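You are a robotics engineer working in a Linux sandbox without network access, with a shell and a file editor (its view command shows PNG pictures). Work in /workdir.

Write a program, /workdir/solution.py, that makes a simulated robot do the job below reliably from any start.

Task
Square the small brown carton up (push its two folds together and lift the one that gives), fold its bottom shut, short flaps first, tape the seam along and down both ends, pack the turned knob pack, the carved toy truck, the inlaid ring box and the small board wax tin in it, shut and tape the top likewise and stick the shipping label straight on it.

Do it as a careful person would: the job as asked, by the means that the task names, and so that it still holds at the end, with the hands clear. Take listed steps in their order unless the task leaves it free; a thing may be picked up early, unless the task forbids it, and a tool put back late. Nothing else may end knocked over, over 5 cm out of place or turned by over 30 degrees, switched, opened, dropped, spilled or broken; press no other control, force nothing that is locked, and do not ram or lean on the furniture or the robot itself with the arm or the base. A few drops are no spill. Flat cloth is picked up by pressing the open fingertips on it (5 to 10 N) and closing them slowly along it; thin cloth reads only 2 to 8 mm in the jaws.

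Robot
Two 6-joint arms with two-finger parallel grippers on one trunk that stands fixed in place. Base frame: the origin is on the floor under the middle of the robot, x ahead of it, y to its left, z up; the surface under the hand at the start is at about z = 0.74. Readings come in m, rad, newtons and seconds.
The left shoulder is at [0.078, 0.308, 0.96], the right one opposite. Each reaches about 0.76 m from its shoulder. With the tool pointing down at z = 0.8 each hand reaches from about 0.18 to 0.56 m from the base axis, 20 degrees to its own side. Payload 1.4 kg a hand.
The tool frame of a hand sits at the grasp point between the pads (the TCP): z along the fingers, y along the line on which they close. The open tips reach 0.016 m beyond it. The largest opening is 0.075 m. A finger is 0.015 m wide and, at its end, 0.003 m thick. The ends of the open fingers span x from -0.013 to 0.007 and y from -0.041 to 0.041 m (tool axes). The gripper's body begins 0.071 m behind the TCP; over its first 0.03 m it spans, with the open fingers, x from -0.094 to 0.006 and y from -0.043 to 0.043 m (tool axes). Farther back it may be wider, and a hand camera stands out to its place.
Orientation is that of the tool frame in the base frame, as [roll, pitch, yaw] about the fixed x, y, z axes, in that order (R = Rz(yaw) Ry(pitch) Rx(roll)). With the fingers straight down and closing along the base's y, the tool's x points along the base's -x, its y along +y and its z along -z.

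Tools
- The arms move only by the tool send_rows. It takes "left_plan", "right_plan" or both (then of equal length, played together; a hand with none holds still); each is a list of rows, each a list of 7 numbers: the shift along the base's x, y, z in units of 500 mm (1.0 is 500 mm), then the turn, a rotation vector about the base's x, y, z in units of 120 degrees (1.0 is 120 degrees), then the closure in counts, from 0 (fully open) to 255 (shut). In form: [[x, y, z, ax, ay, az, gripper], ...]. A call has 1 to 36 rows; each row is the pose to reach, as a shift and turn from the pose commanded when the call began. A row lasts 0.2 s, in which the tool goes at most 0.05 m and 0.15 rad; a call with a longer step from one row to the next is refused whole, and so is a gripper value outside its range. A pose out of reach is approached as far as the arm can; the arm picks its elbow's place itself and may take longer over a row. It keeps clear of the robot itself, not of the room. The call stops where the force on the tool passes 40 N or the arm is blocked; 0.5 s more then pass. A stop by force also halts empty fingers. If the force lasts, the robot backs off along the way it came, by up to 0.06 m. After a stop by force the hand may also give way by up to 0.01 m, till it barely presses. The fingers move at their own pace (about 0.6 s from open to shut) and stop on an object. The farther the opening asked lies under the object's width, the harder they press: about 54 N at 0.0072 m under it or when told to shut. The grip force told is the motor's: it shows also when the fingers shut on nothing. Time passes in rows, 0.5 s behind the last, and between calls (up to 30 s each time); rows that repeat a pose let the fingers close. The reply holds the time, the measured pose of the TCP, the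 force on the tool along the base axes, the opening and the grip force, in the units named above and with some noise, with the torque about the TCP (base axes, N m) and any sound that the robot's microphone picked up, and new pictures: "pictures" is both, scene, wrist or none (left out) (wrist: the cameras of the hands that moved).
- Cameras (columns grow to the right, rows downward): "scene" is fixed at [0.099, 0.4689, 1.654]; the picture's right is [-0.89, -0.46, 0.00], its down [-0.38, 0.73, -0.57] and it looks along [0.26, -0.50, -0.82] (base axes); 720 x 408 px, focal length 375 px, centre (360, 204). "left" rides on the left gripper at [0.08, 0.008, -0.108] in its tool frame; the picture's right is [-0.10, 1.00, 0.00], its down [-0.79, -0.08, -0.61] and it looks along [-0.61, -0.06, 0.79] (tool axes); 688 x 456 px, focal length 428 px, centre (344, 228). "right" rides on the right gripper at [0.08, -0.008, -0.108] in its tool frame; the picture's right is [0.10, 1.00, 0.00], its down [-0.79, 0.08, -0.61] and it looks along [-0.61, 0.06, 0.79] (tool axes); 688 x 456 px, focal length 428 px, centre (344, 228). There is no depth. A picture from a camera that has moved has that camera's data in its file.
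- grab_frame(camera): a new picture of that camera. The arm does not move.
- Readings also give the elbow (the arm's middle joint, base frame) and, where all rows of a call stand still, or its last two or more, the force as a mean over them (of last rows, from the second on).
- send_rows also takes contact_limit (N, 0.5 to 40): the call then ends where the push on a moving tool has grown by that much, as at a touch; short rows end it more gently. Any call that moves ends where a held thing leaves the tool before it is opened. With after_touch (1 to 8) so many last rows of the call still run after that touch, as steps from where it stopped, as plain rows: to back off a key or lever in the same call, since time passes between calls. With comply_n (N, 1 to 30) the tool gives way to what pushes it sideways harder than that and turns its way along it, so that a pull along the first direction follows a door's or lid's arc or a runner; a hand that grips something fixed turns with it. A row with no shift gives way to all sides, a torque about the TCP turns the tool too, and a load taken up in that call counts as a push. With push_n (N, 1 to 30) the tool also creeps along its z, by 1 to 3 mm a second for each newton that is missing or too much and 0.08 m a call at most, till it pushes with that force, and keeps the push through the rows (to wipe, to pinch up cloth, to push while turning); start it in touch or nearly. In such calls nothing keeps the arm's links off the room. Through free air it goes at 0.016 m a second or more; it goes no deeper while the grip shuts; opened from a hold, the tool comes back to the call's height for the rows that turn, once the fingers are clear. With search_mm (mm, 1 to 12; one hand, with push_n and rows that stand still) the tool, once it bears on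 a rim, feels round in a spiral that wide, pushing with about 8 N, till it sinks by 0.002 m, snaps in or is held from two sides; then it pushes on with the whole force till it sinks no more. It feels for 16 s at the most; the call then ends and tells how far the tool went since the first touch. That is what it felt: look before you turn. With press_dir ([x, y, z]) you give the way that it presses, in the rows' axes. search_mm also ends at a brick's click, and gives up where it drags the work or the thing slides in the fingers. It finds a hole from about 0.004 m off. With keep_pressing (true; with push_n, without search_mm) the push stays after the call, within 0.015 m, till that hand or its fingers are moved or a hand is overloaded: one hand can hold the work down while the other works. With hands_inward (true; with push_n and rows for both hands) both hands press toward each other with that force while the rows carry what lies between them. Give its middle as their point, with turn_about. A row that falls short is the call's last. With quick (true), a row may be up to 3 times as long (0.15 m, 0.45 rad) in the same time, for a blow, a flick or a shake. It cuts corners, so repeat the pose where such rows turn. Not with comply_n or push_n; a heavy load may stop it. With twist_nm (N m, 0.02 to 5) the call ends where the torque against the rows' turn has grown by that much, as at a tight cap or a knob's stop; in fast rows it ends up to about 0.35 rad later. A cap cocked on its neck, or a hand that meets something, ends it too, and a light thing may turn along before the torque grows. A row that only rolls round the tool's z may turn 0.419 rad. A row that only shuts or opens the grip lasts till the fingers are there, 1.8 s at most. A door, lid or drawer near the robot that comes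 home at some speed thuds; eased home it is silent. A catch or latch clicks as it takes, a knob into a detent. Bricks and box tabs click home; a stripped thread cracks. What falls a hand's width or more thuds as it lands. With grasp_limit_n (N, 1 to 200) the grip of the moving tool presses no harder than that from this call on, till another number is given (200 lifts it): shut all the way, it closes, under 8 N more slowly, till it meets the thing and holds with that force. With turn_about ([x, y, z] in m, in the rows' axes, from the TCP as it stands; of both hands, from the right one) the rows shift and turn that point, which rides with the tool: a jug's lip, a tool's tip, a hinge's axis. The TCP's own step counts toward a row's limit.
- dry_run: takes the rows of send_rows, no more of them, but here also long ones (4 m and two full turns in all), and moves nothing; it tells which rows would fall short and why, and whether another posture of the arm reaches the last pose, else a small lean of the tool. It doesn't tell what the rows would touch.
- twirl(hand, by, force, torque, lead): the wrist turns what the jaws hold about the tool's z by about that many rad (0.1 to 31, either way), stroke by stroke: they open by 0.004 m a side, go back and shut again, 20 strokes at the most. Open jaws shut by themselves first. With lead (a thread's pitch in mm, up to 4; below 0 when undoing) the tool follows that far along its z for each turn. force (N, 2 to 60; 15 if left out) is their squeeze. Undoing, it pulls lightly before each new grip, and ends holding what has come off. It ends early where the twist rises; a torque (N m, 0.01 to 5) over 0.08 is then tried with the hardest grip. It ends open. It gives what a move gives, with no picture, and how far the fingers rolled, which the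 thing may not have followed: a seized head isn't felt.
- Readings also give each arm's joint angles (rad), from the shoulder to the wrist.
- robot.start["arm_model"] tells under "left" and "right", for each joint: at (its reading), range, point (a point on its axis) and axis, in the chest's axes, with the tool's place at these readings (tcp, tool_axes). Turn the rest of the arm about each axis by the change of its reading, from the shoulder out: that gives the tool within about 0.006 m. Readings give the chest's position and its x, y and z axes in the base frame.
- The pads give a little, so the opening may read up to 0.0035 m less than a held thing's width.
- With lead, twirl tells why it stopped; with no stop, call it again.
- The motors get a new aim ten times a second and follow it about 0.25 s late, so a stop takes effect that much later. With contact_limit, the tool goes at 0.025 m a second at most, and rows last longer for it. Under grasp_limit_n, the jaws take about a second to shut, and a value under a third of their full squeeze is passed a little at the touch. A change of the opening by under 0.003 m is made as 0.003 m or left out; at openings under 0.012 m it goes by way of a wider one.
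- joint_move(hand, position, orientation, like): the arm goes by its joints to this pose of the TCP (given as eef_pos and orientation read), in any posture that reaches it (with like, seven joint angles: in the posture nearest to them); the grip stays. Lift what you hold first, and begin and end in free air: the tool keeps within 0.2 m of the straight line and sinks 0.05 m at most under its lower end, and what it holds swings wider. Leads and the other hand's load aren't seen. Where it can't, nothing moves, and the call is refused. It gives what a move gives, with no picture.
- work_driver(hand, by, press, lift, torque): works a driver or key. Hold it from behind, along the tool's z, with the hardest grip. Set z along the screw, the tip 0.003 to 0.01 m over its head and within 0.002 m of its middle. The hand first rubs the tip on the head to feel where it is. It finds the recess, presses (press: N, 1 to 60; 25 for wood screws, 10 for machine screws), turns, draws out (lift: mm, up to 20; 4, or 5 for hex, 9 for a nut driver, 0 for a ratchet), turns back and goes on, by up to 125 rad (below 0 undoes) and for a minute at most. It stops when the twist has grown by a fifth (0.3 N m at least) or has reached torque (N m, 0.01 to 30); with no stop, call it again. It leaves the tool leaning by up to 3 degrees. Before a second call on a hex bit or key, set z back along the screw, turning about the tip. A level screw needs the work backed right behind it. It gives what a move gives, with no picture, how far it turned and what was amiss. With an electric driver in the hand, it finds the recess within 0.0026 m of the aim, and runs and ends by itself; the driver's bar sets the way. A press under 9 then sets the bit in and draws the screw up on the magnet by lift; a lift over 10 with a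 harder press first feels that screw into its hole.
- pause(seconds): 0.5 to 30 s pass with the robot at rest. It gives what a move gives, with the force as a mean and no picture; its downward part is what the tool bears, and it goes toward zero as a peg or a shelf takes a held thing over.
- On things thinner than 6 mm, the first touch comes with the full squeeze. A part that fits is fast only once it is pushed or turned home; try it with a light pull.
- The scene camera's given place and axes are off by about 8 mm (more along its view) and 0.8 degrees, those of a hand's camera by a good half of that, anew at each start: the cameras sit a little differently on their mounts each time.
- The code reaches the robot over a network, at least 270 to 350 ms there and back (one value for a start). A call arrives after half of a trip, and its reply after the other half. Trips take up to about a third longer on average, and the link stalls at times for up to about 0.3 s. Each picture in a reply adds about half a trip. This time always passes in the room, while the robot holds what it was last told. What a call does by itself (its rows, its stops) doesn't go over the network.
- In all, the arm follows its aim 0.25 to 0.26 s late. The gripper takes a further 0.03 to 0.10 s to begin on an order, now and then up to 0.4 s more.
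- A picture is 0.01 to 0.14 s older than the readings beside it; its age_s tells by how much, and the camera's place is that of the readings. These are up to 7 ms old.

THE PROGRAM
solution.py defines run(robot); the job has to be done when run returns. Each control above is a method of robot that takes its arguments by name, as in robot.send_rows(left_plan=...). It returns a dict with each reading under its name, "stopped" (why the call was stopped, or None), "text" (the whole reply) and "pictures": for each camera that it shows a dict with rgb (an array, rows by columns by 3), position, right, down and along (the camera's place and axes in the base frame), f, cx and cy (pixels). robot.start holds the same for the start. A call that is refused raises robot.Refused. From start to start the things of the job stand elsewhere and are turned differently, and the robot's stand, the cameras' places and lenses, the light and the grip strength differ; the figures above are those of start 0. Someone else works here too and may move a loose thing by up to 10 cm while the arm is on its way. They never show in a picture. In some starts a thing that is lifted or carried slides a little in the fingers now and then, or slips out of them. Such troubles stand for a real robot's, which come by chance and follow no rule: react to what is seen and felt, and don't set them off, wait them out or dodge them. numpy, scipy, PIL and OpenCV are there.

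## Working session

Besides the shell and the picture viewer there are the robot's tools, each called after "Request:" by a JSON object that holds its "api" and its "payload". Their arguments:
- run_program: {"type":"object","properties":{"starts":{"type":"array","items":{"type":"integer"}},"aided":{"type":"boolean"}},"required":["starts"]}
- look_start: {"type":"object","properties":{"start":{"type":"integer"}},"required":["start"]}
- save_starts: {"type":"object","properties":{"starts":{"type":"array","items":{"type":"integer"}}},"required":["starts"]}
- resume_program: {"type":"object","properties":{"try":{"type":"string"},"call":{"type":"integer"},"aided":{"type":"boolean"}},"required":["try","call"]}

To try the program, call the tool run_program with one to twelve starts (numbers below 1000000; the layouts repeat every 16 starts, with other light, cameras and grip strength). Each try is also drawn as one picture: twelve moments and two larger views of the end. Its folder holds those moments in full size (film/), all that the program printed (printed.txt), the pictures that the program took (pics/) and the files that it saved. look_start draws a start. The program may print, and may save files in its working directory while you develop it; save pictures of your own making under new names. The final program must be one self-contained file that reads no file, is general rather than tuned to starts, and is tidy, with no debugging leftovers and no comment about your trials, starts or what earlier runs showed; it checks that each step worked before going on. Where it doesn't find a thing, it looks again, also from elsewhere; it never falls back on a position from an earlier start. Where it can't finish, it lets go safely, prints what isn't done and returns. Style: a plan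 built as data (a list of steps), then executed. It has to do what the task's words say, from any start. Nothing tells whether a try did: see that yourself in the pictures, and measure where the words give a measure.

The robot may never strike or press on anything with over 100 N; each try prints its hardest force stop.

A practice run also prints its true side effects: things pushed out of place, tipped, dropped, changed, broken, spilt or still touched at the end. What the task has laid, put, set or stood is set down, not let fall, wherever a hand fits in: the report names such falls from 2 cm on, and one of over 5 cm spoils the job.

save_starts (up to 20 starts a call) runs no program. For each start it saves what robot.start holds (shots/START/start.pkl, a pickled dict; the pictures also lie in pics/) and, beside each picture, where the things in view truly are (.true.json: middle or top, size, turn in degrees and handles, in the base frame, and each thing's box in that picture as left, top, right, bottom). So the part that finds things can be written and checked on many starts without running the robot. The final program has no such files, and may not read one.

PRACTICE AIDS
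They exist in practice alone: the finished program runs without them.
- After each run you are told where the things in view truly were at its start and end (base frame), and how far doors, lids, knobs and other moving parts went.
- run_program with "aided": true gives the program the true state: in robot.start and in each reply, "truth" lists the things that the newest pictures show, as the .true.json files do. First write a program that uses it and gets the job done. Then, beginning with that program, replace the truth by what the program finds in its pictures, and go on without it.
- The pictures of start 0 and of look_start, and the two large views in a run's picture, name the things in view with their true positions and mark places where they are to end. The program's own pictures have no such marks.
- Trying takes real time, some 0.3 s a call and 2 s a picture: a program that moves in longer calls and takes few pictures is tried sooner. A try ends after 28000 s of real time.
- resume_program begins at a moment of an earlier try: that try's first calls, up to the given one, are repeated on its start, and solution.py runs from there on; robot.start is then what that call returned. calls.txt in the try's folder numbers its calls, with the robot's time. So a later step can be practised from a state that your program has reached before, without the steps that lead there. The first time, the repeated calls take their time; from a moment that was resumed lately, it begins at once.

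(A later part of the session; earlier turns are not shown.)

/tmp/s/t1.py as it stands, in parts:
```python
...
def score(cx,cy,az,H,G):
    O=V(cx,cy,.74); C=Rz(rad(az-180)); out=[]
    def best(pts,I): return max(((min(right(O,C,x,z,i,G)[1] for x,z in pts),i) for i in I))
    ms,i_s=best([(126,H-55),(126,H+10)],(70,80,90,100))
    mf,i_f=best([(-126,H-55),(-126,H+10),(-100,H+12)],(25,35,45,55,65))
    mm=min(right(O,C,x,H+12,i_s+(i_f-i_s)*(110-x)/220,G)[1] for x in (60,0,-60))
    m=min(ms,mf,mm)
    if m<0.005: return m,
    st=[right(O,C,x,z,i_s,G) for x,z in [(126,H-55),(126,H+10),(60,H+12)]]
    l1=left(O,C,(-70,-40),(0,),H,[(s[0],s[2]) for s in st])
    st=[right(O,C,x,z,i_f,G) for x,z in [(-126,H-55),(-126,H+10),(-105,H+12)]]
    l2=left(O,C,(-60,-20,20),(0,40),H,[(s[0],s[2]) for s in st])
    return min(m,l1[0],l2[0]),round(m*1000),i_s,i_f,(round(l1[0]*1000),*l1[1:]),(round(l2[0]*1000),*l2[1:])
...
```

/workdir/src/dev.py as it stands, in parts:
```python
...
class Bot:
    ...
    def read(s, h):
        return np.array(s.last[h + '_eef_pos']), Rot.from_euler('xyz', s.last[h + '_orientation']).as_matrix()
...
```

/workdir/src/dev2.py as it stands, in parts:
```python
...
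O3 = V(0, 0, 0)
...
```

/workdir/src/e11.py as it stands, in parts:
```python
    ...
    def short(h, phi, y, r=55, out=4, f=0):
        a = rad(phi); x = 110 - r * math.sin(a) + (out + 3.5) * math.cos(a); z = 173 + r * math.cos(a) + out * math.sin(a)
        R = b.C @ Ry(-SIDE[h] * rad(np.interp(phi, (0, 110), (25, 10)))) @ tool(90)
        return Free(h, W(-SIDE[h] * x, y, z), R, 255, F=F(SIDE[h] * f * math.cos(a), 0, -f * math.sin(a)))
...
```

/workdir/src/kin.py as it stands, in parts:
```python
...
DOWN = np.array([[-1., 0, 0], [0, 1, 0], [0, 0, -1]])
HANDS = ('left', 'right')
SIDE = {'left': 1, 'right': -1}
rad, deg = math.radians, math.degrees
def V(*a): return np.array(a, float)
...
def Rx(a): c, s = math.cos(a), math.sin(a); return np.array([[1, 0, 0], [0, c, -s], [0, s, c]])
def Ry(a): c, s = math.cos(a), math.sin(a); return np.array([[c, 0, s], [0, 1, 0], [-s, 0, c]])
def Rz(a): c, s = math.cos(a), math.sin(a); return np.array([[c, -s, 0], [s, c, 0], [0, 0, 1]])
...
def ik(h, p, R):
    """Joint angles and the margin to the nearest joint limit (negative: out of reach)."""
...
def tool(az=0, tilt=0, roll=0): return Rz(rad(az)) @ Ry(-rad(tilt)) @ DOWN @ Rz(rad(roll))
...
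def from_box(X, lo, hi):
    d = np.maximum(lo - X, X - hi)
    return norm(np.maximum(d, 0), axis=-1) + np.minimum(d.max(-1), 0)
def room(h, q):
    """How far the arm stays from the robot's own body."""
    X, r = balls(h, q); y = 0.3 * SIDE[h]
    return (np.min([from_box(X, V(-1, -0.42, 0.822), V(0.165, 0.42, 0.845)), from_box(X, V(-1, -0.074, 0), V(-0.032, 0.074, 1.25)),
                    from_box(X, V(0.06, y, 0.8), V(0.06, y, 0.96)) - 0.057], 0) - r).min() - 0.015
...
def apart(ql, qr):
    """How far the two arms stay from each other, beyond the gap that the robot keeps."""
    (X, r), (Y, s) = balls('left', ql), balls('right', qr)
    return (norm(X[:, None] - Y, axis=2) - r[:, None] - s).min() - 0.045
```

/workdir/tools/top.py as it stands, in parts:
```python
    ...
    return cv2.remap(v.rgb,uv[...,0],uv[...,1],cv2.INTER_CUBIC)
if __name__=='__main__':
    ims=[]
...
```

```bash
cd /workdir; cat src/vis0.py; cat tools/cal1.py; cat tools/common.py; python3 - <<'EOF'
import pickle
L=pickle.load(open('/workdir/runs/057_start9/log.pkl','rb'))
for t in L[-1]['truth']:
    if 'carton' in t['name']: print({k:v for k,v in t.items() if k not in('box',)})
EOF
```

```text
CL, CW, CH, CT = 0.22, 0.15, 0.101, 0.0035
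FL_LONG, FL_SHORT, SLOT = 0.0755, 0.0755, 0.0035
def carton_boxes(skew, flaps):
    """Boxes (centre, axes, half) in the front wall's frame (origin on its outer face). flaps: bottom F,R,B,L then top F,R,B,L."""
    c, s = math.cos(skew), math.sin(skew)
    P = [V(-CL / 2, 0, CT), V(CL / 2, 0, CT)]
    P += [P[1] + CW * V(c, 0, s), P[0] + CW * V(c, 0, s)]
    out = []; Y = V(0, 1, 0)
    for i in range(4):
        a, b = P[i], P[(i + 1) % 4]; w = np.linalg.norm(b - a); u = (b - a) / w
        n = np.cross(u, Y); long = i % 2 == 0
        hh = CH / 2 if long else CH / 2 - CT
        out.append(((a + b) / 2 - n * CT / 2, np.c_[u, Y, n], V(w / 2, hh, CT / 2)))
        for k, sg in enumerate((-1, 1)):
            f = flaps[4 * k + i]; ln = FL_LONG if long else FL_SHORT
            d = sg * Y * math.cos(f) + n * math.sin(f); m = n * math.cos(f) - sg * Y * math.sin(f)
            out.append(((a + b) / 2 + sg * hh * Y + d * ln / 2 - m * CT / 2, np.c_[u, d, m], V(w / 2 - SLOT, ln / 2, CT / 2)))
    return out
def placed(boxes, R, t): return [(R @ c + t, R @ A, h) for c, A, h in boxes]
SIGNS = np.array([[a, b, c] for a in (-1, 1) for b in (-1, 1) for c in (-1, 1)], float)
EDGES = [(i, j) for i in range(8) for j in range(i) if bin(i ^ j).count('1') == 1]
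def corners(boxes): return np.array([c + (SIGNS * h) @ A.T for c, A, h in boxes])
class View:
    def __init__(s, pic):
        s.rgb = pic['rgb']; s.f = pic['f']; s.c = V(pic['cx'] - 0.5, pic['cy'] - 0.5)
        u, _, vt = np.linalg.svd(np.array([pic['right'], pic['down'], pic['along']]).T)
        s.R = u @ vt; s.p = V(*pic['position'])
    def px(s, X):
        v = (np.asarray(X) - s.p) @ s.R
        return v[..., :2] / np.maximum(v[..., 2:], 0.01) * s.f + s.c
    def ray(s, uv):
        uv = (np.asarray(uv, float) - s.c) / s.f
        return np.concatenate([uv, np.ones_like(uv[..., :1])], -1) @ s.R.T
    def on_z(s, uv, z):
        d = s.ray(uv)
        return s.p + d * ((z - s.p[2]) / d[..., 2:])
def ray_hits(o, D, boxes):
    """Least t at which each ray o + t D meets a box (inf: none)."""
    best = np.full(len(D), np.inf)
    for c, A, h in boxes:
        oo = (o - c) @ A; dd = D @ A; dd[np.abs(dd) < 1e-9] = 1e-9
        a = (-h - oo) / dd; b = (h - oo) / dd
        t0 = np.minimum(a, b).max(1); t1 = np.maximum(a, b).min(1)
        best = np.where((t0 < t1) & (t0 > 0), np.minimum(best, t0), best)
    return best
def outline(view, boxes, gap=0.008):
    """Samples on the outline: (box, corner i, corner j, share), outward normals."""
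    C = corners(boxes); S = []
    for b in range(len(boxes)):
        for i, j in EDGES:
            n = int(np.linalg.norm(C[b, i] - C[b, j]) / gap)
            S += [(b, i, j, (k + 0.5) / n) for k in range(n)]
    S = np.array(S); ix = S[:, :3].astype(int)
    A, B = C[ix[:, 0], ix[:, 1]], C[ix[:, 0], ix[:, 2]]
    X = A + (B - A) * S[:, 3:]; uv = view.px(X); d = view.px(X + (B - A) * 0.01) - uv
    d /= np.linalg.norm(d, axis=1)[:, None] + 1e-9; n = d[:, ::-1] * [1, -1]
    hit = lambda k: np.isfinite(ray_hits(view.p, view.ray(uv + n * k), boxes))
    a, b, a2, b2 = hit(0.15), hit(-0.15), hit(4), hit(-4)
    ok = (a != b) & (a2 == a) & (b2 == b) & (((X - view.p) @ view.R[:, 2]) > 0.03)
    n[a] *= -1
    return S[ok], n[ok]
def at(boxes, S):
    C = corners(boxes); ix = S[:, :3].astype(int)
    return C[ix[:, 0], ix[:, 1]] * (1 - S[:, 3:]) + C[ix[:, 0], ix[:, 2]] * S[:, 3:]
def seek(field, uv, n, reach, w=3):
    """Offset along n of the step from 1 to 0 in field (nan: unknown)."""
    k = np.arange(-reach - w, reach + w + 1)
    g = (uv[:, None] + n[:, None] * k[None, :, None]).astype('float32')
    prof = cv2.remap(field, g[..., 0], g[..., 1], cv2.INTER_LINEAR, borderMode=cv2.BORDER_CONSTANT, borderValue=np.nan)
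    m = 2 * reach + 1
    sc = sum(prof[:, w - j:w - j + m] - prof[:, w + j:w + j + m] for j in range(1, w + 1)) / w
    sc = np.nan_to_num(sc, nan=-1)
    i = np.argmax(sc - 0.3 * np.abs(k[w:-w]) / reach, 1).clip(1, m - 2); r = np.arange(len(uv))
    a, b, c = sc[r, i - 1], sc[r, i], sc[r, i + 1]
    return i - reach + np.clip(0.5 * (c - a) / np.maximum(2 * b - a - c, 1e-3), -1, 1), (b > 0.5) & (np.minimum(a, c) > 0)
import sys, pickle
exec(open('src/base0.py').read()); exec(open('src/vis0.py').read())
from scipy.optimize import least_squares
run=sys.argv[1]
L=pickle.load(open(run+'/log.pkl','rb'))
T={t['name'].replace('small brown ',''):t for r in L for t in r.get('truth',[])}
a=V(*T['carton left wall']['centre']);b=V(*T['carton back wall']['centre']);yaw=math.atan2(*(b-a)[1::-1])
R=Rz(yaw);t=a-R@V(-0.035,0,0);t[2]=0.74
B=placed(carton_boxes(rad(2),[0]*8),R,t)
P=[]
for r in L[1:]:
    for c,p in (r.get('pictures') or {}).items():
        v=View(p);v.cam=c;v.r=r;P.append(v)
masks={}
for c in('left','right'):
    st=np.array([p.rgb.max(2) for p in P if p.cam==c]); m=(np.percentile(st,70,axis=0)<80).astype('uint8')
    masks[c]=cv2.dilate(m,np.ones((7,7),'uint8'))>0
out=[];ims=[]
for v in P:
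    f=v.rgb.astype('float32')+1;gray=f[(f.min(2)>120)&(f.max(2)/f.min(2)<1.25)].mean(0);f/=gray
    f=cv2.GaussianBlur(f,(0,0),0.7)
    c=(f[...,0]-f[...,2])/f.sum(2);h=(f[...,0]-f[...,1])/(f[...,0]-f[...,2]+1e-6)
    F=np.clip(c/0.2,0,1);F[c>0.32]=np.nan
    if v.cam in masks:F[masks[v.cam]]=np.nan
    v.F=F;v.R0=v.R.copy();v.p0=v.p.copy()
def setv(v,x): v.R=rotv(x[3:])@v.R0;v.p=v.p0+x[:3]
def setq(v,x):
    h=v.cam;K=Kin(L[0]['arm_model'][h],V(0,0,.96));q=np.array(v.r[h+'_joint angles'])[[0,1,3,4,5,6]]
    p0,R0=K.fk(q);p1,R1=K.fk(q+x[:6]);D=R1@R0.T
    v.R=D@v.R0@rotv(x[9:12]);v.p=p1+D@(v.p0-p0)+v.R@x[6:9]
def fit(Vs,setf,x,sig,reaches):
    x0=x.copy()
    for reach in reaches:
        D=[]
        for v in Vs:
            setf(v,x);S,n=outline(v,B);X=at(B,S);uv=v.px(X);d,ok=seek(v.F,uv,n,reach)
            D.append((X[ok],n[ok],(uv+n*d[:,None])[ok]))
        def res(y):
            o=[]
            for v,(X,n,u) in zip(Vs,D): setf(v,y);o.append(((v.px(X)-u)*n).sum(1))
            return np.concatenate(o+[(y-x0)/sig])
        r=least_squares(res,x,loss='cauchy',f_scale=max(1,reach/6),max_nfev=8,x_scale=sig);x=r.x
    for v in Vs:setf(v,x)
    return x,r.fun[:-len(x)],r
for h in('right','left'):
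    Vs=[v for v in P if v.cam==h]
    x,f,_=fit(Vs,setq,np.zeros(12),np.r_[[0.05]*6,[0.003]*3,[0.005]*3],[60,60,40,25,15,8,5])
    print(h,'dq',np.round(np.degrees(x[:6]),2),'mount',np.round(x[6:9]*1000,1),np.round(np.degrees(x[9:]),2),'med',np.median(np.abs(f)))
    for v in Vs:
        setq(v,x);R0,p0=v.R0,v.p0;v.R0=v.R.copy();v.p0=v.p.copy()
        y,f,r=fit([v],setv,np.zeros(6),np.r_[[0.01]*3,[0.03]*3],[15,8,5,4])
        sd=np.sqrt(np.diag(np.linalg.inv(r.jac.T@r.jac)))
        q=np.array(v.r[h+'_joint angles'])[[0,1,3,4,5,6]]
        print('  ',len(f),'%.2f'%np.median(np.abs(f)),np.round(y[:3]*1000),np.round(np.degrees(y[3:]),1),'sd %.1f'%np.degrees(sd[3:].max()),np.round(q,1))
        out.append((h,q,p0,R0,v.p,v.R,r.jac.T@r.jac,v.r))
        im=v.rgb.copy();S,n=outline(v,B,0.003)
        for u in v.px(at(B,S)):cv2.circle(im,tuple(np.round(u).astype(int)),1,(255,0,255),-1)
        ims.append(im)
v=P[0];y,f,r=fit([v],setv,np.zeros(6),np.r_[[0.008]*3,[0.014]*3],[15,8,5,4]);print('scene',np.round(y[:3]*1000),np.round(np.degrees(y[3:]),1),np.median(np.abs(f)))
cv2.imwrite('pics/a.png',np.vstack([np.hstack(ims[k:k+2]) for k in(0,4,18)])[...,::-1])
pickle.dump(out,open(run+'/cal.pkl','wb'))
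import sys
for f in ('kin','dev','vis0'): exec(open(f'/workdir/src/{f}.py').read())
MOUNT={9:{'right':([-1.1,-5,-0.6],[-0.44,-0.05,-0.03]),'left':([-0.5,0.9,9.2],[0.36,0.02,1.33])},15:{'right':([1.2,4.9,8.5],[0.26,-0.32,-0.13]),'left':([-1.9,-6.7,9.2],[-0.26,0.02,1.27])}}
SCENE={9:([-29,-1,1],[0.1,-2.4,0.4]),15:([-22,-1,8],[-0.3,-0.1,0.1])}
def views(run,start=9):
    L=pickle.load(open(f'/workdir/runs/{run}/log.pkl','rb'));out=[];last=L[0]
    for r in L[1:]:
        if 'left_eef_pos' in r:last=r
        for c,p in (r.get('pictures') or {}).items():
            v=View(p);v.cam=c;v.r=r;v.n=r['n']
            if c=='scene':
                v.p=v.p+V(*SCENE[start][0])/1000;v.R=rotv(np.radians(SCENE[start][1]))@v.R
            else:
                q=np.array(last[c+'_joint angles'])[[0,1,3,4,5,6]];p0,R0=fk(c,q);p1,R1=fk(c,q+np.radians(DQ[start][c]));D=R1@R0.T
                v.R=D@v.R@rotv(np.radians(MOUNT[start][c][1]));v.p=p1+D@(v.p-p0)+v.R@V(*MOUNT[start][c][0])/1000;v.tool=(p1,R1)
            out.append(v)
    return out
def plane(v,o,ex,ey,xs,ys):
    X,Y=np.meshgrid(xs,ys);uv=v.px(o+X[...,None]*ex+Y[...,None]*ey).astype('float32')
    return cv2.remap(v.rgb,uv[...,0],uv[...,1],cv2.INTER_CUBIC)
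def save(im,name='a'): cv2.imwrite(f'/workdir/pics/{name}.png',np.ascontiguousarray(im[...,::-1]))
{'name': 'small brown carton', 'centre': [0.305, -0.222, 0.866], 'size': [0.22, 0.101, 0.004], 'yaw': -58.0, 'tilt': 90, 'foot_top_z': [0.816, 0.917]}
{'name': 'small brown carton inside', 'top': [0.37, -0.181, 0.911], 'size': [0.208, 0.138], 'yaw': -58.0}
{'name': 'small brown carton left wall', 'centre': [0.31, -0.087, 0.866], 'moves': 'turns', 'axis': [0.0, 0.0, 1.0], 'pivot': [0.375, -0.048, 0.866], 'now': 89.6, 'shut_open': [90.0, 0.0]}
{'name': 'small brown carton left bottom flap', 'centre': [0.33, -0.119, 0.913], 'handles': [[0.367, -0.131, 0.913]], 'moves': 'turns', 'axis': [0.85, 0.53, 0.0], 'pivot': [0.31, -0.087, 0.913], 'now': 90.2, 'shut_open': [90.0, 0.0]}
{'name': 'small brown carton left top flap', 'centre': [0.31, -0.087, 0.782], 'handles': [[0.311, -0.088, 0.752]], 'moves': 'turns', 'axis': [-0.85, -0.53, 0.0], 'pivot': [0.31, -0.087, 0.82], 'now': 1.1, 'shut_open': [90.0, 0.0]}
{'name': 'small brown carton back bottom flap', 'centre': [0.403, -0.161, 0.917], 'handles': [[0.397, -0.207, 0.917]], 'moves': 'turns', 'axis': [0.54, -0.84, 0.0], 'pivot': [0.435, -0.14, 0.917], 'now': 90.3, 'shut_open': [90.0, 0.0]}
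{'name': 'small brown carton back wall', 'centre': [0.435, -0.14, 0.866], 'moves': 'turns', 'axis': [0.0, 0.0, 1.0], 'pivot': [0.492, -0.234, 0.866], 'now': 90.4, 'shut_open': [90.0, 0.0]}
{'name': 'small brown carton front bottom flap', 'centre': [0.337, -0.201, 0.917], 'handles': [[0.343, -0.155, 0.917]], 'moves': 'turns', 'axis': [-0.54, 0.84, 0.0], 'pivot': [0.305, -0.222, 0.917], 'now': 90.2, 'shut_open': [90.0, 0.0]}
{'name': 'small brown carton right wall', 'centre': [0.43, -0.275, 0.866], 'moves': 'turns', 'axis': [0.0, 0.0, 1.0], 'pivot': [0.366, -0.314, 0.866], 'now': 89.6, 'shut_open': [90.0, 0.0]}
{'name': 'small brown carton back top flap', 'centre': [0.435, -0.14, 0.778], 'handles': [[0.435, -0.14, 0.748]], 'moves': 'turns', 'axis': [-0.54, 0.84, 0.0], 'pivot': [0.435, -0.14, 0.816], 'now': 0.1, 'shut_open': [90.0, 0.0]}
```

```bash
cd /workdir; cat > src/shape.py <<'EOF'
UP = V(0, 0, 1); O3 = V(0, 0, 0)
def hand_points(gap):
    """Points on the skin of a hand in its tool frame, and how far each lies behind the fingertips."""
    P = []
    for s in (0, 10, 20, 32, 44, 56, 70):
        flare = gap * 500 + 3 + 0.18 * min(s, 20) + 0.65 * max(s - 20, 0); back = -max(9, 8 + s * 0.98)
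        for x in np.linspace(back, 6, 2 + s // 20):
            P += [(x, y, 16 - s) for k in (-1, 1) for y in (k * flare, k * gap * 500)]
    P += [(x, y, z) for z in (-71, -101) for x in np.linspace(-94, 6, 6) for y in (-43, -22, 0, 22, 43)]
    P += [(-44 + 31 * math.cos(a), 31 * math.sin(a), z) for z in (-120, -145, -170) for a in np.arange(8) * math.pi / 4]
    P += [(x, 0, -128 + x / 8) for x in (0, 20, 40, 60)] + [(80 + x, y, -108 + z) for x in (-18, 18) for y in (-22, 22) for z in (-22, 8)]
    return np.array(P) / 1000
def distance(X, boxes):
    """How far each point stays from the nearest of the boxes (middle, axes, half sizes)."""
    return np.min([from_box((X - c) @ A, -h, h) for c, A, h in boxes], 0)
def standing(O, C, H, short=(0, 0), long=(0, 0)):
    B = []
    for k, s in enumerate((-1, 1)):
        a, b = rad(short[k]), rad(long[k])
        B += [(V(s * 111.8, 0, (H - 7) / 2), np.eye(3), V(1.75, 78.5, (H - 7) / 2)), (V(0, s * 76.8, (H - 3.5) / 2), np.eye(3), V(113.5, 1.75, (H - 3.5) / 2)),
              (V(s * (111.8 - 37.75 * math.sin(a)), 0, H - 7 + 37.75 * math.cos(a)), Ry(-s * a), V(1.75, 71.5, 37.75)),
              (V(0, s * (76.8 - 37.75 * math.sin(b)), H - 3.5 + 37.75 * math.cos(b)), Rx(s * b), V(108, 1.75, 37.75))]
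    return [(O + C @ c / 1000, C @ A, h / 1000) for c, A, h in B]
EOF
cat > /tmp/s/t2.py <<'EOF'
import sys
for f in ('kin','shape'): exec(open(f'/workdir/src/{f}.py').read())
TIP = V(-0.002, 0, 0.016)
HP=hand_points(0); HP=HP[HP[:,2]<0.0]
CAND=[(a,t,r) for t in (0,12,25,40,55) for a in (range(0,360,30) if t else (0,)) for r in range(0,360,30)]
CR={c:tool(*c) for c in CAND}
def rank(h,C,keys,K=40,cand=CAND):
    out=[]
    for c in cand:
        R=C@CR[c]; s=0.03; qs=[]
        for p,B in keys:
            q,m=ik(h,p-R@TIP,R); s=min(s,m/5); qs.append(q)
            if s<0: break
        if s<0: continue
        s=min([s]+[room(h,q) for q in qs])
        if s<0: continue
        s=min([s]+[distance(p+(HP-TIP)@R.T,B).min()*1.5 for p,B in keys])
        if s>0: out.append((s-c[1]*0.00005,c,qs))
    out.sort(key=lambda a:-a[0]); return out[:K]
def pair(C,keys):
    L,R=[rank(h,C,keys[h]) for h in HANDS]; best=(-1,)
    for l in L:
        for r in R:
            s=min(l[0],r[0])
            if s<=best[0]: break
            s=min([s]+[apart(a,b) for a,b in zip(l[2],r[2])])
            if s>best[0]: best=(s,l[1],r[1])
    return best
def show(b): return f'{b[0]*1000:3.0f} '+' '.join(str(x).replace(' ','') for x in b[1:])
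def shorts(O,C,H,phis,y,r):
    return pair(C,{h:[(O+C@V(-SIDE[h]*(111.8-r*math.sin(rad(a))+6*math.cos(rad(a))),y,H-7+r*math.cos(rad(a))+3*math.sin(rad(a)))/1000,[b for k,b in enumerate(standing(O,C,H,(a,a))) if k%4!=2]) for a in phis] for h in HANDS})
def longs(O,C,H,x,r):
    return pair(C,{h:[(O+C@V(x,SIDE[h]*(76.8-r*math.sin(rad(a))+6*math.cos(rad(a))),H-3.5+r*math.cos(rad(a))+3*math.sin(rad(a)))/1000,[b for k,b in enumerate(standing(O,C,H,(90,90),(a,a))) if k%4!=3 or a>0]) for a in (0,45,90)] for h in HANDS})
if __name__=='__main__':
  H=int(sys.argv[1])
  for cx,cy in ((0.35,-0.12),(0.35,-0.2),(0.45,-0.12),(0.45,-0.2)):
    for az in (120,135,150,165):
        O=V(cx,cy,.74); C=Rz(rad(az-180))
        print(cx,cy,az,'S',show(max(shorts(O,C,H,(0,45,90),y,50)+(y,) for y in (0,))),'D',show(max(shorts(O,C,H,(90,140),y,45)+(y,) for y in (-25,0,25))),'L',show(max(longs(O,C,H,x,45)+(x,) for x in (-60,0))),flush=True)
EOF
(time python3 /tmp/s/t2.py 180) > /tmp/s/o1 2>&1 & python3 /tmp/s/t2.py 108 > /tmp/s/o2 2>&1; wait; cat /tmp/s/o1; echo; cat /tmp/s/o2
```

```text
0.35 -0.12 120 S  29 (60,25,330) (120,25,30) 0 D  12 (60,12,330) (120,12,30) -25 L  16 (330,25,0) (90,40,90) -60
0.35 -0.12 135 S  29 (60,25,330) (120,25,30) 0 D  12 (60,12,330) (120,12,30) -25 L  16 (330,25,0) (90,40,90) 0
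0.35 -0.12 150 S  28 (300,25,30) (120,25,30) 0 D  10 (30,12,330) (120,12,30) -25 L  17 (270,25,270) (90,25,300) -60
0.35 -0.12 165 S  28 (330,40,60) (60,25,330) 0 D   9 (0,25,0) (120,12,30) -25 L  17 (270,25,270) (90,25,300) -60
0.35 -0.2 120 S  29 (60,25,330) (120,25,30) 0 D   9 (0,25,0) (120,12,30) -25 L  15 (330,40,270) (120,40,90) -60
0.35 -0.2 135 S  29 (300,25,30) (120,25,30) 0 D   9 (0,25,0) (120,12,30) -25 L  16 (330,25,0) (90,40,90) -60
0.35 -0.2 150 S  28 (330,40,60) (60,25,330) 0 D   9 (0,25,0) (120,12,30) -25 L  16 (300,25,300) (90,40,90) -60
0.35 -0.2 165 S  28 (330,40,60) (60,25,330) 0 D   8 (300,25,330) (150,12,60) -25 L  17 (270,25,60) (90,25,90) 0
0.45 -0.12 120 S  29 (60,25,330) (120,25,30) 0 D  12 (60,12,330) (120,12,30) -25 L  15 (330,40,0) (90,25,90) -60
0.45 -0.12 135 S  28 (30,40,300) (60,25,330) 0 D  10 (30,12,330) (120,12,30) -25 L  15 (330,40,270) (120,40,90) -60
0.45 -0.12 150 S  28 (330,40,60) (60,25,330) 0 D   9 (0,25,0) (120,12,30) -25 L  16 (330,25,0) (90,40,90) -60
0.45 -0.12 165 S  28 (330,40,60) (60,25,330) 0 D   5 (0,25,0) (90,25,60) 25 L  16 (300,25,300) (90,40,90) -60
0.45 -0.2 120 S  28 (0,40,0) (120,25,30) 0 D   4 (0,25,90) (120,12,300) 25 L   9 (0,40,30) (90,40,90) -60
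0.45 -0.2 135 S  28 (30,40,300) (60,25,330) 0 D   4 (0,25,270) (60,12,330) -25 L  15 (330,40,270) (120,40,90) -60
0.45 -0.2 150 S  28 (330,40,60) (60,25,330) 0 D   4 (0,25,90) (90,25,300) 25 L  16 (300,40,270) (90,25,300) -60
0.45 -0.2 165 S  28 (330,40,60) (60,25,330) 0 D   2 (300,25,90) (90,25,0) 0 L  16 (300,40,270) (90,25,330) 0

real	0m25.995s
user	0m25.528s
sys	0m0.080s

0.35 -0.12 120 S  29 (60,25,330) (120,25,30) 0 D  12 (60,12,330) (120,12,30) -25 L  16 (330,25,0) (90,40,90) 0
0.35 -0.12 135 S  29 (60,25,330) (120,25,30) 0 D  12 (60,12,330) (120,12,30) -25 L  16 (300,25,330) (90,40,90) 0
0.35 -0.12 150 S  29 (300,25,30) (120,25,30) 0 D  10 (30,12,330) (120,12,30) -25 L  17 (270,25,270) (90,25,300) -60
0.35 -0.12 165 S  29 (300,25,30) (120,25,30) 0 D   8 (300,25,330) (150,12,60) -25 L  17 (270,25,270) (90,25,300) -60
0.35 -0.2 120 S  29 (60,25,330) (120,25,30) 0 D  12 (60,12,330) (120,12,30) -25 L  16 (330,25,0) (90,40,90) -60
0.35 -0.2 135 S  29 (300,25,30) (120,25,30) 0 D  12 (60,12,330) (120,12,30) -25 L  16 (300,25,300) (90,40,90) -60
0.35 -0.2 150 S  29 (300,25,30) (120,25,30) 0 D  10 (30,12,330) (120,12,30) -25 L  17 (270,25,270) (90,25,300) -60
0.35 -0.2 165 S  29 (300,25,30) (120,25,30) 0 D   8 (300,25,330) (150,12,60) -25 L  17 (270,25,60) (90,25,90) -60
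0.45 -0.12 120 S  29 (60,25,330) (120,25,30) 0 D  12 (60,12,330) (120,12,30) -25 L  15 (330,40,270) (120,40,90) -60
0.45 -0.12 135 S  29 (60,25,330) (120,25,30) 0 D  12 (60,12,330) (120,12,30) -25 L  16 (330,25,0) (90,40,90) -60
0.45 -0.12 150 S  28 (330,40,60) (60,25,330) 0 D  12 (60,12,330) (120,12,30) -25 L  16 (330,25,0) (90,40,90) 0
0.45 -0.12 165 S  28 (330,40,60) (60,25,330) 0 D   9 (0,25,0) (120,12,30) -25 L  16 (300,25,300) (90,40,90) 0
0.45 -0.2 120 S  28 (0,40,0) (120,25,30) 0 D   9 (0,25,0) (120,12,30) -25 L  13 (330,40,30) (90,25,90) -60
0.45 -0.2 135 S  28 (0,40,0) (120,25,30) 0 D   9 (0,25,0) (120,12,30) -25 L  15 (330,40,270) (120,40,90) -60
0.45 -0.2 150 S  28 (330,40,60) (60,25,330) 0 D   8 (330,25,330) (150,12,60) -25 L  16 (330,25,0) (90,40,90) -60
0.45 -0.2 165 S  28 (330,40,60) (60,25,330) 0 D   9 (0,25,0) (0,0,90) 25 L  16 (300,40,270) (90,25,330) 0
```

```bash
cd /workdir; for r in 028 029 030 031 032 034; do echo "== $r"; grep -v '^ *$' runs/${r}_start9/printed.txt | cut -c1-140 | tail -16; done; sed -n '/^def make/,$p' runs/032_start9/solution.py
```

```text
== 028
#62 l [-47 -79 245] F[-1 -0 0] gap 39.6 r [161 -41 278] F[0 1 -0] bb=-1 bt=-1 ft=1 lb=1 lt=1 lW=83 rb=-0 rW=83 c[279 -99 866] -90 t90
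#63 l [-48 -79 242] F[-0 -0 3] gap 2.6 r [130 -52 229] F[2 2 1] bb=-1 ft=1 lb=1 lt=1 lW=83 rb=-0 rW=83 c[283 -98 866] -90 t90
#64 r [130 -53 227] F[1 1 1] bb=-1 ft=1 lb=1 lt=1 lW=83 rb=-0 rW=83 c[283 -98 866] -90 t90
#65 r [103 -54 231] F[4 2 0] bb=-1 ft=1 lb=1 lt=1 lW=83 rb=6 rW=83 c[283 -98 866] -90 t90
#66 r [94 -53 223] F[6 1 2] bb=-1 ft=1 lb=1 lt=1 lW=87 rb=14 rW=87 c[283 -98 866] -90 t90
#67 r [86 -28 212] F[6 -1 1] bb=-1 ft=1 lb=1 lt=1 lW=100 rb=16 rW=100 c[283 -98 866] -90 t90
#68 r [79 20 185] F[11 -1 9] bb=-1 bt=4 fb=-2 ft=-3 lb=1 lW=101 rb=21 rW=101 c[289 -95 866] -89 t90
#69 r [79 36 176] F[10 -2 16] bb=-1 bt=9 fb=-3 ft=-5 lb=1 lW=99 rb=32 rW=99 c[295 -93 866] -88 t90
#70 r [81 42 172] F[8 -1 17] bb=-1 bt=11 fb=-4 ft=-6 lb=1 lW=98 rb=37 rW=98 c[296 -92 866] -88 t90
#72 r [68 8 207] F[1 -0 -2] bb=-1 fb=-2 lb=1 lt=1 lW=103 rb=18 rW=103 c[288 -89 867] -88 t90
#73 r [140 -1 257] F[-2 -2 -2] bb=-1 fb=-1 lb=1 lt=1 lW=89 rb=18 rW=89 c[289 -90 867] -89 t90
== 029
#63 l [-47 -81 243] F[1 -0 -3] gap 2.6 r [161 -55 279] F[-0 0 -1] bb=-1 ft=1 lb=1 lt=1 lW=83 rb=-0 rW=83 c[283 -98 866] -90 t90
#64 r [129 -57 227] F[0 -0 0] bb=-1 ft=1 lb=1 lt=1 lW=83 rb=-0 rW=83 c[283 -98 866] -90 t90
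#65 r [128 -58 229] F[-0 0 -0] bb=-1 ft=1 lb=1 lt=1 lW=83 rb=-0 rW=83 c[283 -98 866] -90 t90
#66 r [98 -56 228] F[-2 -0 -1] bb=-1 ft=1 lb=1 lt=1 lW=89 rb=8 rW=89 c[283 -98 866] -90 t90
#67 r [86 -58 222] F[-4 -0 -1] bb=-1 ft=1 lb=1 lt=1 lW=92 rb=21 rW=92 c[283 -98 866] -90 t90
#68 r [72 -58 214] F[-3 0 -4] bb=-1 ft=1 lb=1 lt=1 lW=92 rb=39 rW=92 c[283 -98 866] -90 t90
#69 r [62 -58 202] F[-2 0 -4] bb=-1 ft=1 lb=1 lt=1 lW=92 rb=57 rW=92 c[283 -98 866] -90 t90
#70 r [56 -53 173] F[1 1 -5] bb=-1 fb=-1 ft=1 lb=1 lW=87 rb=93 rW=87 c[284 -98 866] -90 t90
#71 r [68 -44 139] F[2 1 -1] bb=-1 fb=-1 ft=-1 lb=1 lW=87 rb=134 rW=87 c[285 -99 866] -90 t90
#73 r [69 -36 205] F[0 0 2] bb=-1 fb=-1 lb=1 lt=1 lW=87 rb=72 rW=87 c[285 -99 866] -90 t90
#74 r [109 -32 259] F[1 0 2] bb=-1 fb=-1 lb=1 lt=1 lW=87 rb=72 rW=87 c[285 -99 866] -90 t90
== 030
#73 r [68 -37 206] F[0 0 1] bb=-1 fb=-1 ft=-1 lb=1 lt=1 lW=87 rb=78 rW=87 c[285 -99 866] -90 t90
#74 r [66 -35 147] F[0 -0 -2] bb=-1 fb=-1 ft=-1 lb=1 lW=87 rb=126 rW=87 c[285 -99 866] -90 t90
#77 r [68 -36 205] F[0 -0 2] bb=-1 fb=-1 ft=-1 lb=1 lt=1 lW=87 rb=78 rW=87 c[285 -99 866] -90 t90
#78 r [66 -35 147] F[0 -0 -3] bb=-1 fb=-1 ft=-1 lb=1 lW=87 rb=126 rW=87 c[285 -99 866] -90 t90
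#79 r [69 -36 206] F[-0 0 -0] bb=-1 fb=-1 ft=-1 lb=1 lt=1 lW=87 rb=78 rW=87 c[285 -99 866] -90 t90
#80 r [66 -35 147] F[0 -0 -2] bb=-1 fb=-1 ft=-1 lb=1 lW=87 rb=126 rW=87 c[285 -99 866] -90 t90
#81 r [70 -36 206] F[-0 0 -0] bb=-1 fb=-1 ft=-1 lb=1 lt=1 lW=87 rb=78 rW=87 c[285 -99 866] -90 t90
#82 r [66 -35 147] F[-0 -0 -3] bb=-1 fb=-1 ft=-1 lb=1 lW=87 rb=127 rW=87 c[285 -99 866] -90 t90
#87 r [69 -35 207] F[-0 0 -0] bb=-1 fb=-1 ft=-1 lb=1 lt=1 lW=88 rb=78 rW=88 c[285 -99 866] -90 t90
#88 r [66 -35 146] F[0 -0 -2] bb=-1 fb=-1 ft=-1 lb=1 lW=88 rb=128 rW=88 c[285 -99 866] -90 t90
#89 r [68 -37 206] F[1 0 2] bb=-1 fb=-1 ft=-1 lb=1 lt=1 lW=88 rb=78 rW=88 c[285 -99 866] -90 t90
#92 r [110 -30 261] F[-0 -0 -0] bb=-1 fb=-1 ft=-1 lb=1 lt=1 lW=88 rb=78 rW=88 c[285 -99 866] -90 t90
== 031
#75 r [90 -0 250] F[-0 0 0] bb=-1 fb=-1 ft=-1 lb=1 lW=87 rb=72 rW=87 c[285 -99 866] -90 t90
#76 r [65 6 142] F[3 -1 -2] bb=-1 fb=-1 lb=1 lW=86 rb=132 rW=86 c[285 -99 866] -90 t90
#77 r [69 6 135] F[5 -1 -2] bb=-1 fb=-1 lb=1 lW=86 rb=136 rW=86 c[281 -102 866] -91 t90
#78 r [72 8 133] F[6 -1 -2] bb=-1 fb=-1 lb=1 lW=86 rb=138 rW=86 c[279 -103 866] -92 t90
#79 r [77 16 133] F[6 -2 -2] bb=-1 fb=-1 lb=1 lW=86 rb=140 rW=86 c[279 -103 866] -92 t90
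#80 r [77 17 131] F[5 -2 -2] bb=-1 fb=-1 lb=1 lW=86 rb=140 rW=86 c[279 -103 866] -92 t90
#81 r [70 -1 200] F[-0 0 1] bb=-1 fb=-1 lb=1 lW=87 rb=84 rW=87 c[279 -103 866] -92 t90
== 032
#87 l [-128 -51 227] F[1 1 1] bb=-1 fb=-1 ft=1 lb=1 lt=1 lW=87 rb=84 rW=87 c[279 -103 866] -92 t90
#88 r [51 -78 234] F[0 -0 -2] gap 2.6 bb=-1 fb=1 ft=1 lb=1 lt=1 lW=87 rb=84 rW=87 c[279 -103 866] -92 t90
#89 l [-78 -50 219] F[5 0 -3] bb=-1 fb=1 ft=1 lb=42 lt=1 lW=87 rb=84 rW=87 c[279 -103 866] -92 t90
#90 l [-61 -19 180] F[2 3 -5] bb=-1 ft=-2 lb=86 lt=1 lW=88 rb=84 rW=88 c[283 -103 866] -93 t90
#92 l [-91 -9 131] F[-3 1 -4] bb=-1 ft=-1 lb=153 lt=1 lW=92 rb=84 rW=92 c[285 -103 866] -94 t90
#93 l [-66 -0 206] F[1 1 -1] bb=-1 ft=-1 lb=91 lt=1 lW=92 rb=84 rW=92 c[285 -103 866] -94 t90
#94 l [-36 75 248] F[0 0 -0] gap 40.1 bb=-1 bt=1 ft=-1 lb=90 lW=92 rb=84 rW=92 c[285 -103 866] -93 t90
#95 l [-26 76 226] F[-0 0 0] gap 40.1 bb=-1 bt=1 ft=-1 lb=90 lW=92 rb=84 rW=92 c[285 -103 866] -93 t90
#96 l [-29 78 226] F[0 -0 0] gap 40.1 bb=-1 bt=1 ft=-1 lb=90 lW=92 rb=84 rW=92 c[285 -103 866] -93 t90
#97 l [-43 76 228] F[0 0 -2] gap 2.6 r [57 -80 234] F[1 -1 2] gap 39.6 bt=1 ft=-1 lb=90 lW=88 rb=84 rW=88 c[286 -89 869] -95 t91
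#98 r [101 -77 294] F[-0 0 0] gap 39.6 bt=1 lb=90 lt=1 lW=88 rb=84 rW=88 c[286 -89 869] -95 t91
#99 r [31 -98 230] F[-1 1 -0] bt=1 ft=-1 lb=90 lW=88 rb=84 rW=88 c[286 -89 869] -95 t91
#101 r [33 -64 231] F[0 2 0] bb=1 bt=2 fb=5 ft=-1 lb=90 lW=89 rb=84 rW=89 c[296 -90 870] -93 t91
#102 r [36 -51 222] F[-0 4 -2] bb=2 bt=2 fb=7 ft=-1 lb=90 lW=90 rb=84 rW=90 c[310 -92 867] -92 t90
#103 r [40 -48 183] F[-1 5 -3] bb=3 bt=1 fb=2 ft=-2 lb=90 lW=89 rb=84 rW=89 c[317 -91 867] -92 t90
#104 r [34 -31 173] F[-4 6 -11] bb=5 bt=1 fb=2 ft=-14 lb=90 lW=88 rb=84 rW=88 c[335 -85 865] -91 t89
== 034
#105 l [-85 -76 218] F[-5 -1 4] gap 40.1 bb=-1 bt=1 lb=90 lW=92 rb=84 rW=92 c[285 -103 866] -93 t90
#106 l [-100 -75 222] F[-5 -1 3] gap 2.4 r [100 78 230] F[0 -1 0] gap 2.6 bt=1 lb=90 lW=92 rb=84 rW=92 c[291 -102 867] -94 t90
#107 l [-100 -70 220] F[-3 -0 0] gap 2.6 r [100 63 227] F[-0 0 -2] gap 2.6 bb=13 fb=15 lb=90 lW=91 rb=84 rW=91 c[286 -102 867] -94 t90
#108 l [-99 -60 215] F[-3 -0 -1] gap 2.6 r [103 50 221] F[-1 0 -3] gap 2.6 bb=29 bt=1 fb=30 lb=90 lW=90 rb=85 rW=90 c[287 -103 867] -94 t90
#109 l [-97 -50 208] F[-4 -1 -1] gap 2.6 r [103 47 219] F[-2 2 -3] gap 2.6 bb=33 fb=44 lb=90 lW=92 rb=88 rW=92 c[287 -106 867] -94 t90
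#110 l [-95 -42 196] F[-3 1 -1] gap 2.6 r [103 47 219] F[-2 2 -3] gap 2.6 bb=33 bt=0 fb=63 lb=90 lW=92 rb=89 rW=92 c[287 -107 867] -94 t90
#111 l [-96 -38 184] F[1 4 9] gap 2.6 r [103 46 219] F[-2 1 -3] gap 2.6 bb=34 fb=79 lb=90 lW=92 rb=89 rW=92 c[287 -107 867] -94 t90
#112 l [-96 -38 185] F[1 4 10] gap 2.6 r [103 33 206] F[-2 1 -2] gap 2.6 bb=53 fb=79 lb=90 lW=92 rb=89 rW=92 c[287 -106 867] -94 t90
#113 l [-99 -38 184] F[2 4 10] gap 2.4 r [104 28 195] F[-2 2 -1] gap 2.9 bb=67 bt=1 fb=80 lb=90 lW=91 rb=89 rW=91 c[288 -104 867] -94 t90
#114 l [-99 -38 184] F[3 4 10] gap 2.6 bb=68 bt=1 fb=80 lb=90 lW=90 rb=89 rW=90 c[288 -103 867] -94 t90
#116 r [103 42 215] F[-1 1 -0] gap 2.6 bb=41 fb=80 lb=90 lW=90 rb=89 rW=90 c[287 -103 868] -94 t90
#117 r [103 43 216] F[-1 0 -0] gap 16.6 bb=38 fb=80 lb=90 lW=90 rb=89 rW=90 c[287 -103 868] -94 t90
#118 r [153 20 238] F[-0 0 0] gap 16.6 bb=38 fb=80 lb=90 lW=90 rb=89 rW=90 c[287 -103 868] -94 t91
#119 l [-96 -46 210] F[-3 1 1] gap 2.6 bb=38 fb=50 lb=90 lW=89 rb=87 rW=89 c[289 -104 871] -94 t91
#120 l [-97 -47 210] F[-2 1 1] gap 16.6 bb=37 fb=47 lb=90 lW=89 rb=87 rW=89 c[288 -104 866] -94 t90
#121 l [-156 -34 220] F[-5 -5 0] gap 16.6 bb=37 fb=47 lb=90 lW=89 rb=87 rW=89 c[288 -104 866] -94 t90
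def make(robot): return Dev(robot, 9, ('031_start9', 81))
def main(b):
    W, F = b.W, b.F; stand_frame(b)
    def short(h, phi, y, r=55, out=4, f=0):
        a = rad(phi); x = 110 - r * math.sin(a) + (out + 3.5) * math.cos(a); z = 173 + r * math.cos(a) + out * math.sin(a)
        R = b.C @ Ry(-SIDE[h] * rad(np.interp(phi, (0, 110), (25, 10)))) @ tool(90)
        return Free(h, W(-SIDE[h] * x, y, z), R, 255, F=F(SIDE[h] * f * math.cos(a), 0, -f * math.sin(a)))
    def deep(h, phi, f, r=50):
        a = rad(phi); x = 110 - r * math.sin(a) + 5 * math.cos(a); z = 173 + r * math.cos(a) + 4 * math.sin(a)
        return Free(h, W(-SIDE[h] * x, 0, z), lean_out(b, h, np.interp(phi, (90, 160), (30, 5))), 255, F=F(SIDE[h] * f * math.cos(a), 0, -f * math.sin(a)))
    b.move(left=Way(grip=120, pt=O3), right=Way(W(110, -10, 280)), hold=3)
    b.move(left=Way(W(-100, -77, 295), pt=O3))
    stand_frame(b)
    R = lean_out(b, 'right', 40)
    b.move(left=Free('left', W(-160, -55, 280), short('left', 0, -57).R, 255, joints=True), right=Free('right', W(100, -77, 295), R, 120, pt=O3, joints=True))
    b.move(right=Free('right', W(50, -77, 238), R, pt=O3), left=short('left', 0, -50, 55, 15), hold=1); b.settle('left', 'right')
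    b.move(right=Way(grip=255, pt=O3, F=(0, 0, -3)), hold=3)
    for a0, a1 in ((0, 45), (45, 90)):
        b.move(left=[short('left', a, np.interp(a, (45, 90), (-50, 0)), f=min(a, 25) / 25 * 4) for a in range(a0, a1 + 1, 15)], step=0.012, hold=1)
    b.move(left=[deep('left', a, 3) for a in range(90, 136, 15)] + [deep('left', 140, 7)], step=0.015, hold=20)
    b.move(left=[deep('left', a, 0) for a in range(135, 59, -15)], step=0.015, hold=1)
    # left takes the far flap
    stand_frame(b); R = lean_out(b, 'left', 45) @ Rz(math.pi * 0)
    b.move(left=[Way(W(-110, 0, 290)), Free('left', W(-90, 77, 295), R, 120, pt=O3, joints=True), Free('left', W(-40, 77, 238), R, pt=O3)], hold=1); b.settle('left')
    b.move(left=Way(grip=255, pt=O3, F=(0, 0, -3)), right=Way(grip=120, pt=O3), hold=3)
    b.move(right=Way(W(100, -77, 295), pt=O3))
    def near(phi, f, r=58):
        a = rad(phi); y = -75 + r * math.sin(a) - 7 * math.cos(a); z = 176.5 + r * math.cos(a) + 4 * math.sin(a)
        return Free('right', W(30, y, z), lean_out(b, 'right', 40, 30), 255, F=F(0, f * math.cos(a), -f * math.sin(a)))
    b.move(right=[Way(W(80, -110, 280), near(0, 0).R, 255), near(-15, 0)], hold=1)
    b.pic()
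    for a0, a1 in ((0, 15), (15, 30), (30, 60), (60, 90)):
        b.move(right=[near(a, min(a, 25) / 25 * 6) for a in range(a0, a1 + 1, 15)], step=0.012, hold=1)
    b.pic()
```

```bash
cd /workdir; cat > /tmp/s/t3.py <<'EOF'
import sys
src=open('/tmp/s/t1.py').read().split("if __name__")[0].replace('(25,35,45,55,65)','(35,42,50)').replace('(70,80,90,100)','(72,80,90)')
exec(src)
def vg(h,O,C,z,y,rho,lean):
    R = C @ Rx(rad(rho)) @ Rz(rad(0 if h == 'left' else 180)) @ tool(0, lean, -90 * SIDE[h])
    pt = V(-0.002, 0.0375, 0.016); pt[1] *= -np.sign(R[:, 1] @ C[:, 0] * SIDE[h])
    q,m=ik(h,O+C@V(-SIDE[h]*113.5,y,z)/1000-R@pt,R); return min(m/4,room(h,q))
H=int(sys.argv[1])
for name,G in (('rev',DOWN@Rz(math.pi)),('rev25',Ry(-rad(25))@DOWN@Rz(math.pi))):
  print(name)
  for cx in (0.34,0.38,0.42,0.46):
    for cy in (-0.10,-0.15,-0.2):
        o=f'{cx} {cy}: '
        for az in (120,130,140,150,160):
            s=score(cx,cy,az,H,G); O=V(cx,cy,.74); C=Rz(rad(az-180))
            o+=f'{s[0]*1000:4.0f}'+(f'({s[1]:3d},{s[5][0]:3d})' if len(s)>1 else ' '*9)
            if H==180 and name=='rev': o+='v%3.0f/%3.0f |'%tuple(1000*vg(h,O,C,120,-48,50,45) for h in HANDS)
        print(o)
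EOF
python3 /tmp/s/t3.py 180 > /tmp/s/o1 2>&1 & python3 /tmp/s/t3.py 108 > /tmp/s/o2 2>&1; wait; cat /tmp/s/o1; echo; cat /tmp/s/o2
```

```text
rev
0.34 -0.1:  -13( 49,-13)v -9/ 68 |   8( 30,  8)v -9/ 95 |  18( 18, 31)v -9/ 27 |  25( 25, 57)v-53/-35 |  28( 28, 70)v-136/-96 |
0.34 -0.15:  -12( 49,-12)v -9/ 68 |  20( 30, 20)v -9/ 36 |  25( 25, 32)v -9/-17 |  30( 30, 53)v-56/-68 |  12( 12, 70)v-139/-121 |
0.34 -0.2:  -17( 51,-17)v -9/ 37 |   8( 36,  8)v -9/-10 |  22( 31, 22)v -9/-54 |  13( 13, 34)v-58/-99 |  -9         v-158/-150 |
0.38 -0.1:  -19( 78,-19)v -9/107 |  -0( 63,  0)v -9/ 84 |  21( 58, 21)v -9/  4 |  49( 56, 49)v -9/-71 |  28( 28, 70)v-94/-183 |
0.38 -0.15:  -20( 79,-20)v -9/ 97 |  -3( 70, -3)v -9/ 25 |  21( 58, 21)v -9/-40 |  29( 29, 37)v -9/-106 |  12( 12, 54)v-102/-209 |
0.38 -0.2:  -20( 88,-20)v -9/ 36 |  -0( 60,  0)v -9/-23 |  15( 31, 15)v -9/-80 |  13( 13, 19)v-16/-145 | -28         v-149/-221 |
0.42 -0.1:  -27(102,-27)v -9/109 |  -5( 94, -5)v -9/ 68 |  15( 92, 15)v -9/-26 |  33( 60, 33)v -8/-144 |  33( 33, 54)v-50/-191 |
0.42 -0.15:  -29(109,-29)v -9/ 95 |  -5( 98, -5)v -9/  9 |  15( 63, 15)v -9/-73 |  20( 33, 20)v -8/-190 |  15( 15, 30)v-62/-205 |
0.42 -0.2:  -34(102,-34)v -9/ 31 |  -0( 70,  0)v -9/-43 |   8( 36,  8)v -9/-122 |  15( 15, 19)v -8/-205 |  11( 11, 20)v-144/-217 |
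0.46 -0.1:  -41(121,-41)v 16/109 | -22(119,-22)v 11/ 44 |   9(103,  9)v 13/-79 |  19( 69, 19)v 21/-165 |  30( 44, 30)v -6/-196 |
0.46 -0.15:  -45(131,-45)v 16/ 86 | -16(110,-16)v 11/-17 |   6( 72,  6)v 13/-160 |  19( 43, 19)v 21/-185 |  20( 25, 20)v-22/-210 |
0.46 -0.2:  -32(118,-32)v 16/ 20 | -21( 77,-21)v 11/-76 | -23( 46,-23)v 13/-181 | -20( 24,-20)v 21/-199 |   0( 16,  0)v-143/-232 |
rev25
0.34 -0.1:  -20( 57,-20)   8( 29,  8)   7(  7, 32)  -5           11( 11, 70)
0.34 -0.15:  -16( 57,-16)  20( 29, 20)   7(  7, 33)   8(  8, 53)  35( 35, 70)
0.34 -0.2:  -14( 57,-14)   8( 29,  8)  14( 14, 22)  28( 28, 34)  -2         
0.38 -0.1:  -33( 79,-33)  -3( 64, -3)  21( 46, 21)  35( 35, 50)  44( 44, 70)
0.38 -0.15:  -20( 85,-20)  -1( 64, -1)  21( 47, 21)  37( 42, 37)  51( 51, 54)
0.38 -0.2:  -20( 89,-20)   1( 68,  1)  15( 52, 15)  19( 44, 19)  20( 20, 21)
0.42 -0.1:  -44(101,-44)  -6( 90, -6)  15( 77, 15)  33( 75, 33)  54( 80, 54)
0.42 -0.15:  -34(105,-34)  -3( 95, -3)  15( 83, 15)  20( 80, 20)  30( 75, 30)
0.42 -0.2:  -30(113,-30) -18( 97,-18)   8( 90,  8)  19( 68, 19)  20( 49, 20)
0.46 -0.1:  -48(122,-48) -24(109,-24)  11(106, 11)  19(104, 19)  30(106, 30)
0.46 -0.15:  -46(124,-46) -24(118,-24)   6(111,  6)  19(109, 19)  20( 89, 20)
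0.46 -0.2:  -48(135,-48) -32(127,-32) -23(114,-23) -20( 93,-20)   0( 78,  0)

rev
0.34 -0.1:    9( 31,  9)  20( 30, 20)  18( 18, 56)  19( 19, 62) -23         
0.34 -0.15:    8( 31,  8)  20( 30, 20)  22( 22, 56) -15          -58         
0.34 -0.2:    6( 31,  6)  20( 23, 20) -10          -57          -95         
0.38 -0.1:   -2( 40, -2)  14( 34, 14)  32( 32, 33)  18( 18, 57) -28         
0.38 -0.15:   -8( 40, -8)  14( 34, 14)  22( 22, 33) -23          -58         
0.38 -0.2:  -14( 40,-14)   8( 25,  8) -16          -58         -145         
0.42 -0.1:  -20( 65,-20)  -2( 54, -2)  21( 48, 21)  25( 25, 50) -19         
0.42 -0.15:  -20( 65,-20)  -1( 54, -1)  16( 28, 16) -18          -51         
0.42 -0.2:  -20( 65,-20)  -3( 34, -3) -12          -52          -60         
0.46 -0.1:  -22( 97,-22)  -3( 84, -3)  15( 68, 15)  33( 38, 33)  -1         
0.46 -0.15:  -27( 87,-27)  -3( 70, -3)  15( 42, 15)  -2          -33         
0.46 -0.2:  -33( 72,-33) -18( 49,-18)   2          -35          -51         
rev25
0.34 -0.1:  -18( 57,-18)  20( 29, 20)   7(  7, 56)  -5           11( 11, 77)
0.34 -0.15:  -16( 57,-16)  21( 29, 21)   7(  7, 56)   8(  8, 57)  17( 17, 70)
0.34 -0.2:    5( 57,  5)  20( 29, 20)  14( 14, 36)  14( 14, 55) -25         
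0.38 -0.1:  -20( 72,-20)  -0( 64,  0)  33( 46, 33)  35( 35, 57)  44( 44, 70)
0.38 -0.15:  -18( 72,-18)  14( 64, 14)  35( 47, 35)  42( 42, 53)  35( 35, 63)
0.38 -0.2:  -15( 72,-15)   8( 68,  8)  22( 52, 22)  28( 28, 37)  -0         
0.42 -0.1:  -32( 78,-32)  -6( 74, -6)  21( 72, 21)  52( 72, 52)  55( 59, 55)
0.42 -0.15:  -25( 78,-25)  -0( 74,  0)  16( 72, 16)  37( 66, 37)  33( 33, 54)
0.42 -0.2:  -20( 78,-20)  -3( 74, -3)  15( 72, 15)  19( 39, 19)  16( 16, 20)
0.46 -0.1:  -42( 97,-42) -21( 87,-21)  15( 82, 15)  33( 81, 33)  54( 64, 54)
0.46 -0.15:  -38( 97,-38)  -3( 87, -3)  15( 82, 15)  19( 70, 19)  24( 39, 24)
0.46 -0.2:  -36( 97,-36) -18( 87,-18)  -6( 78, -6)  11( 43, 11)  18( 20, 18)
```

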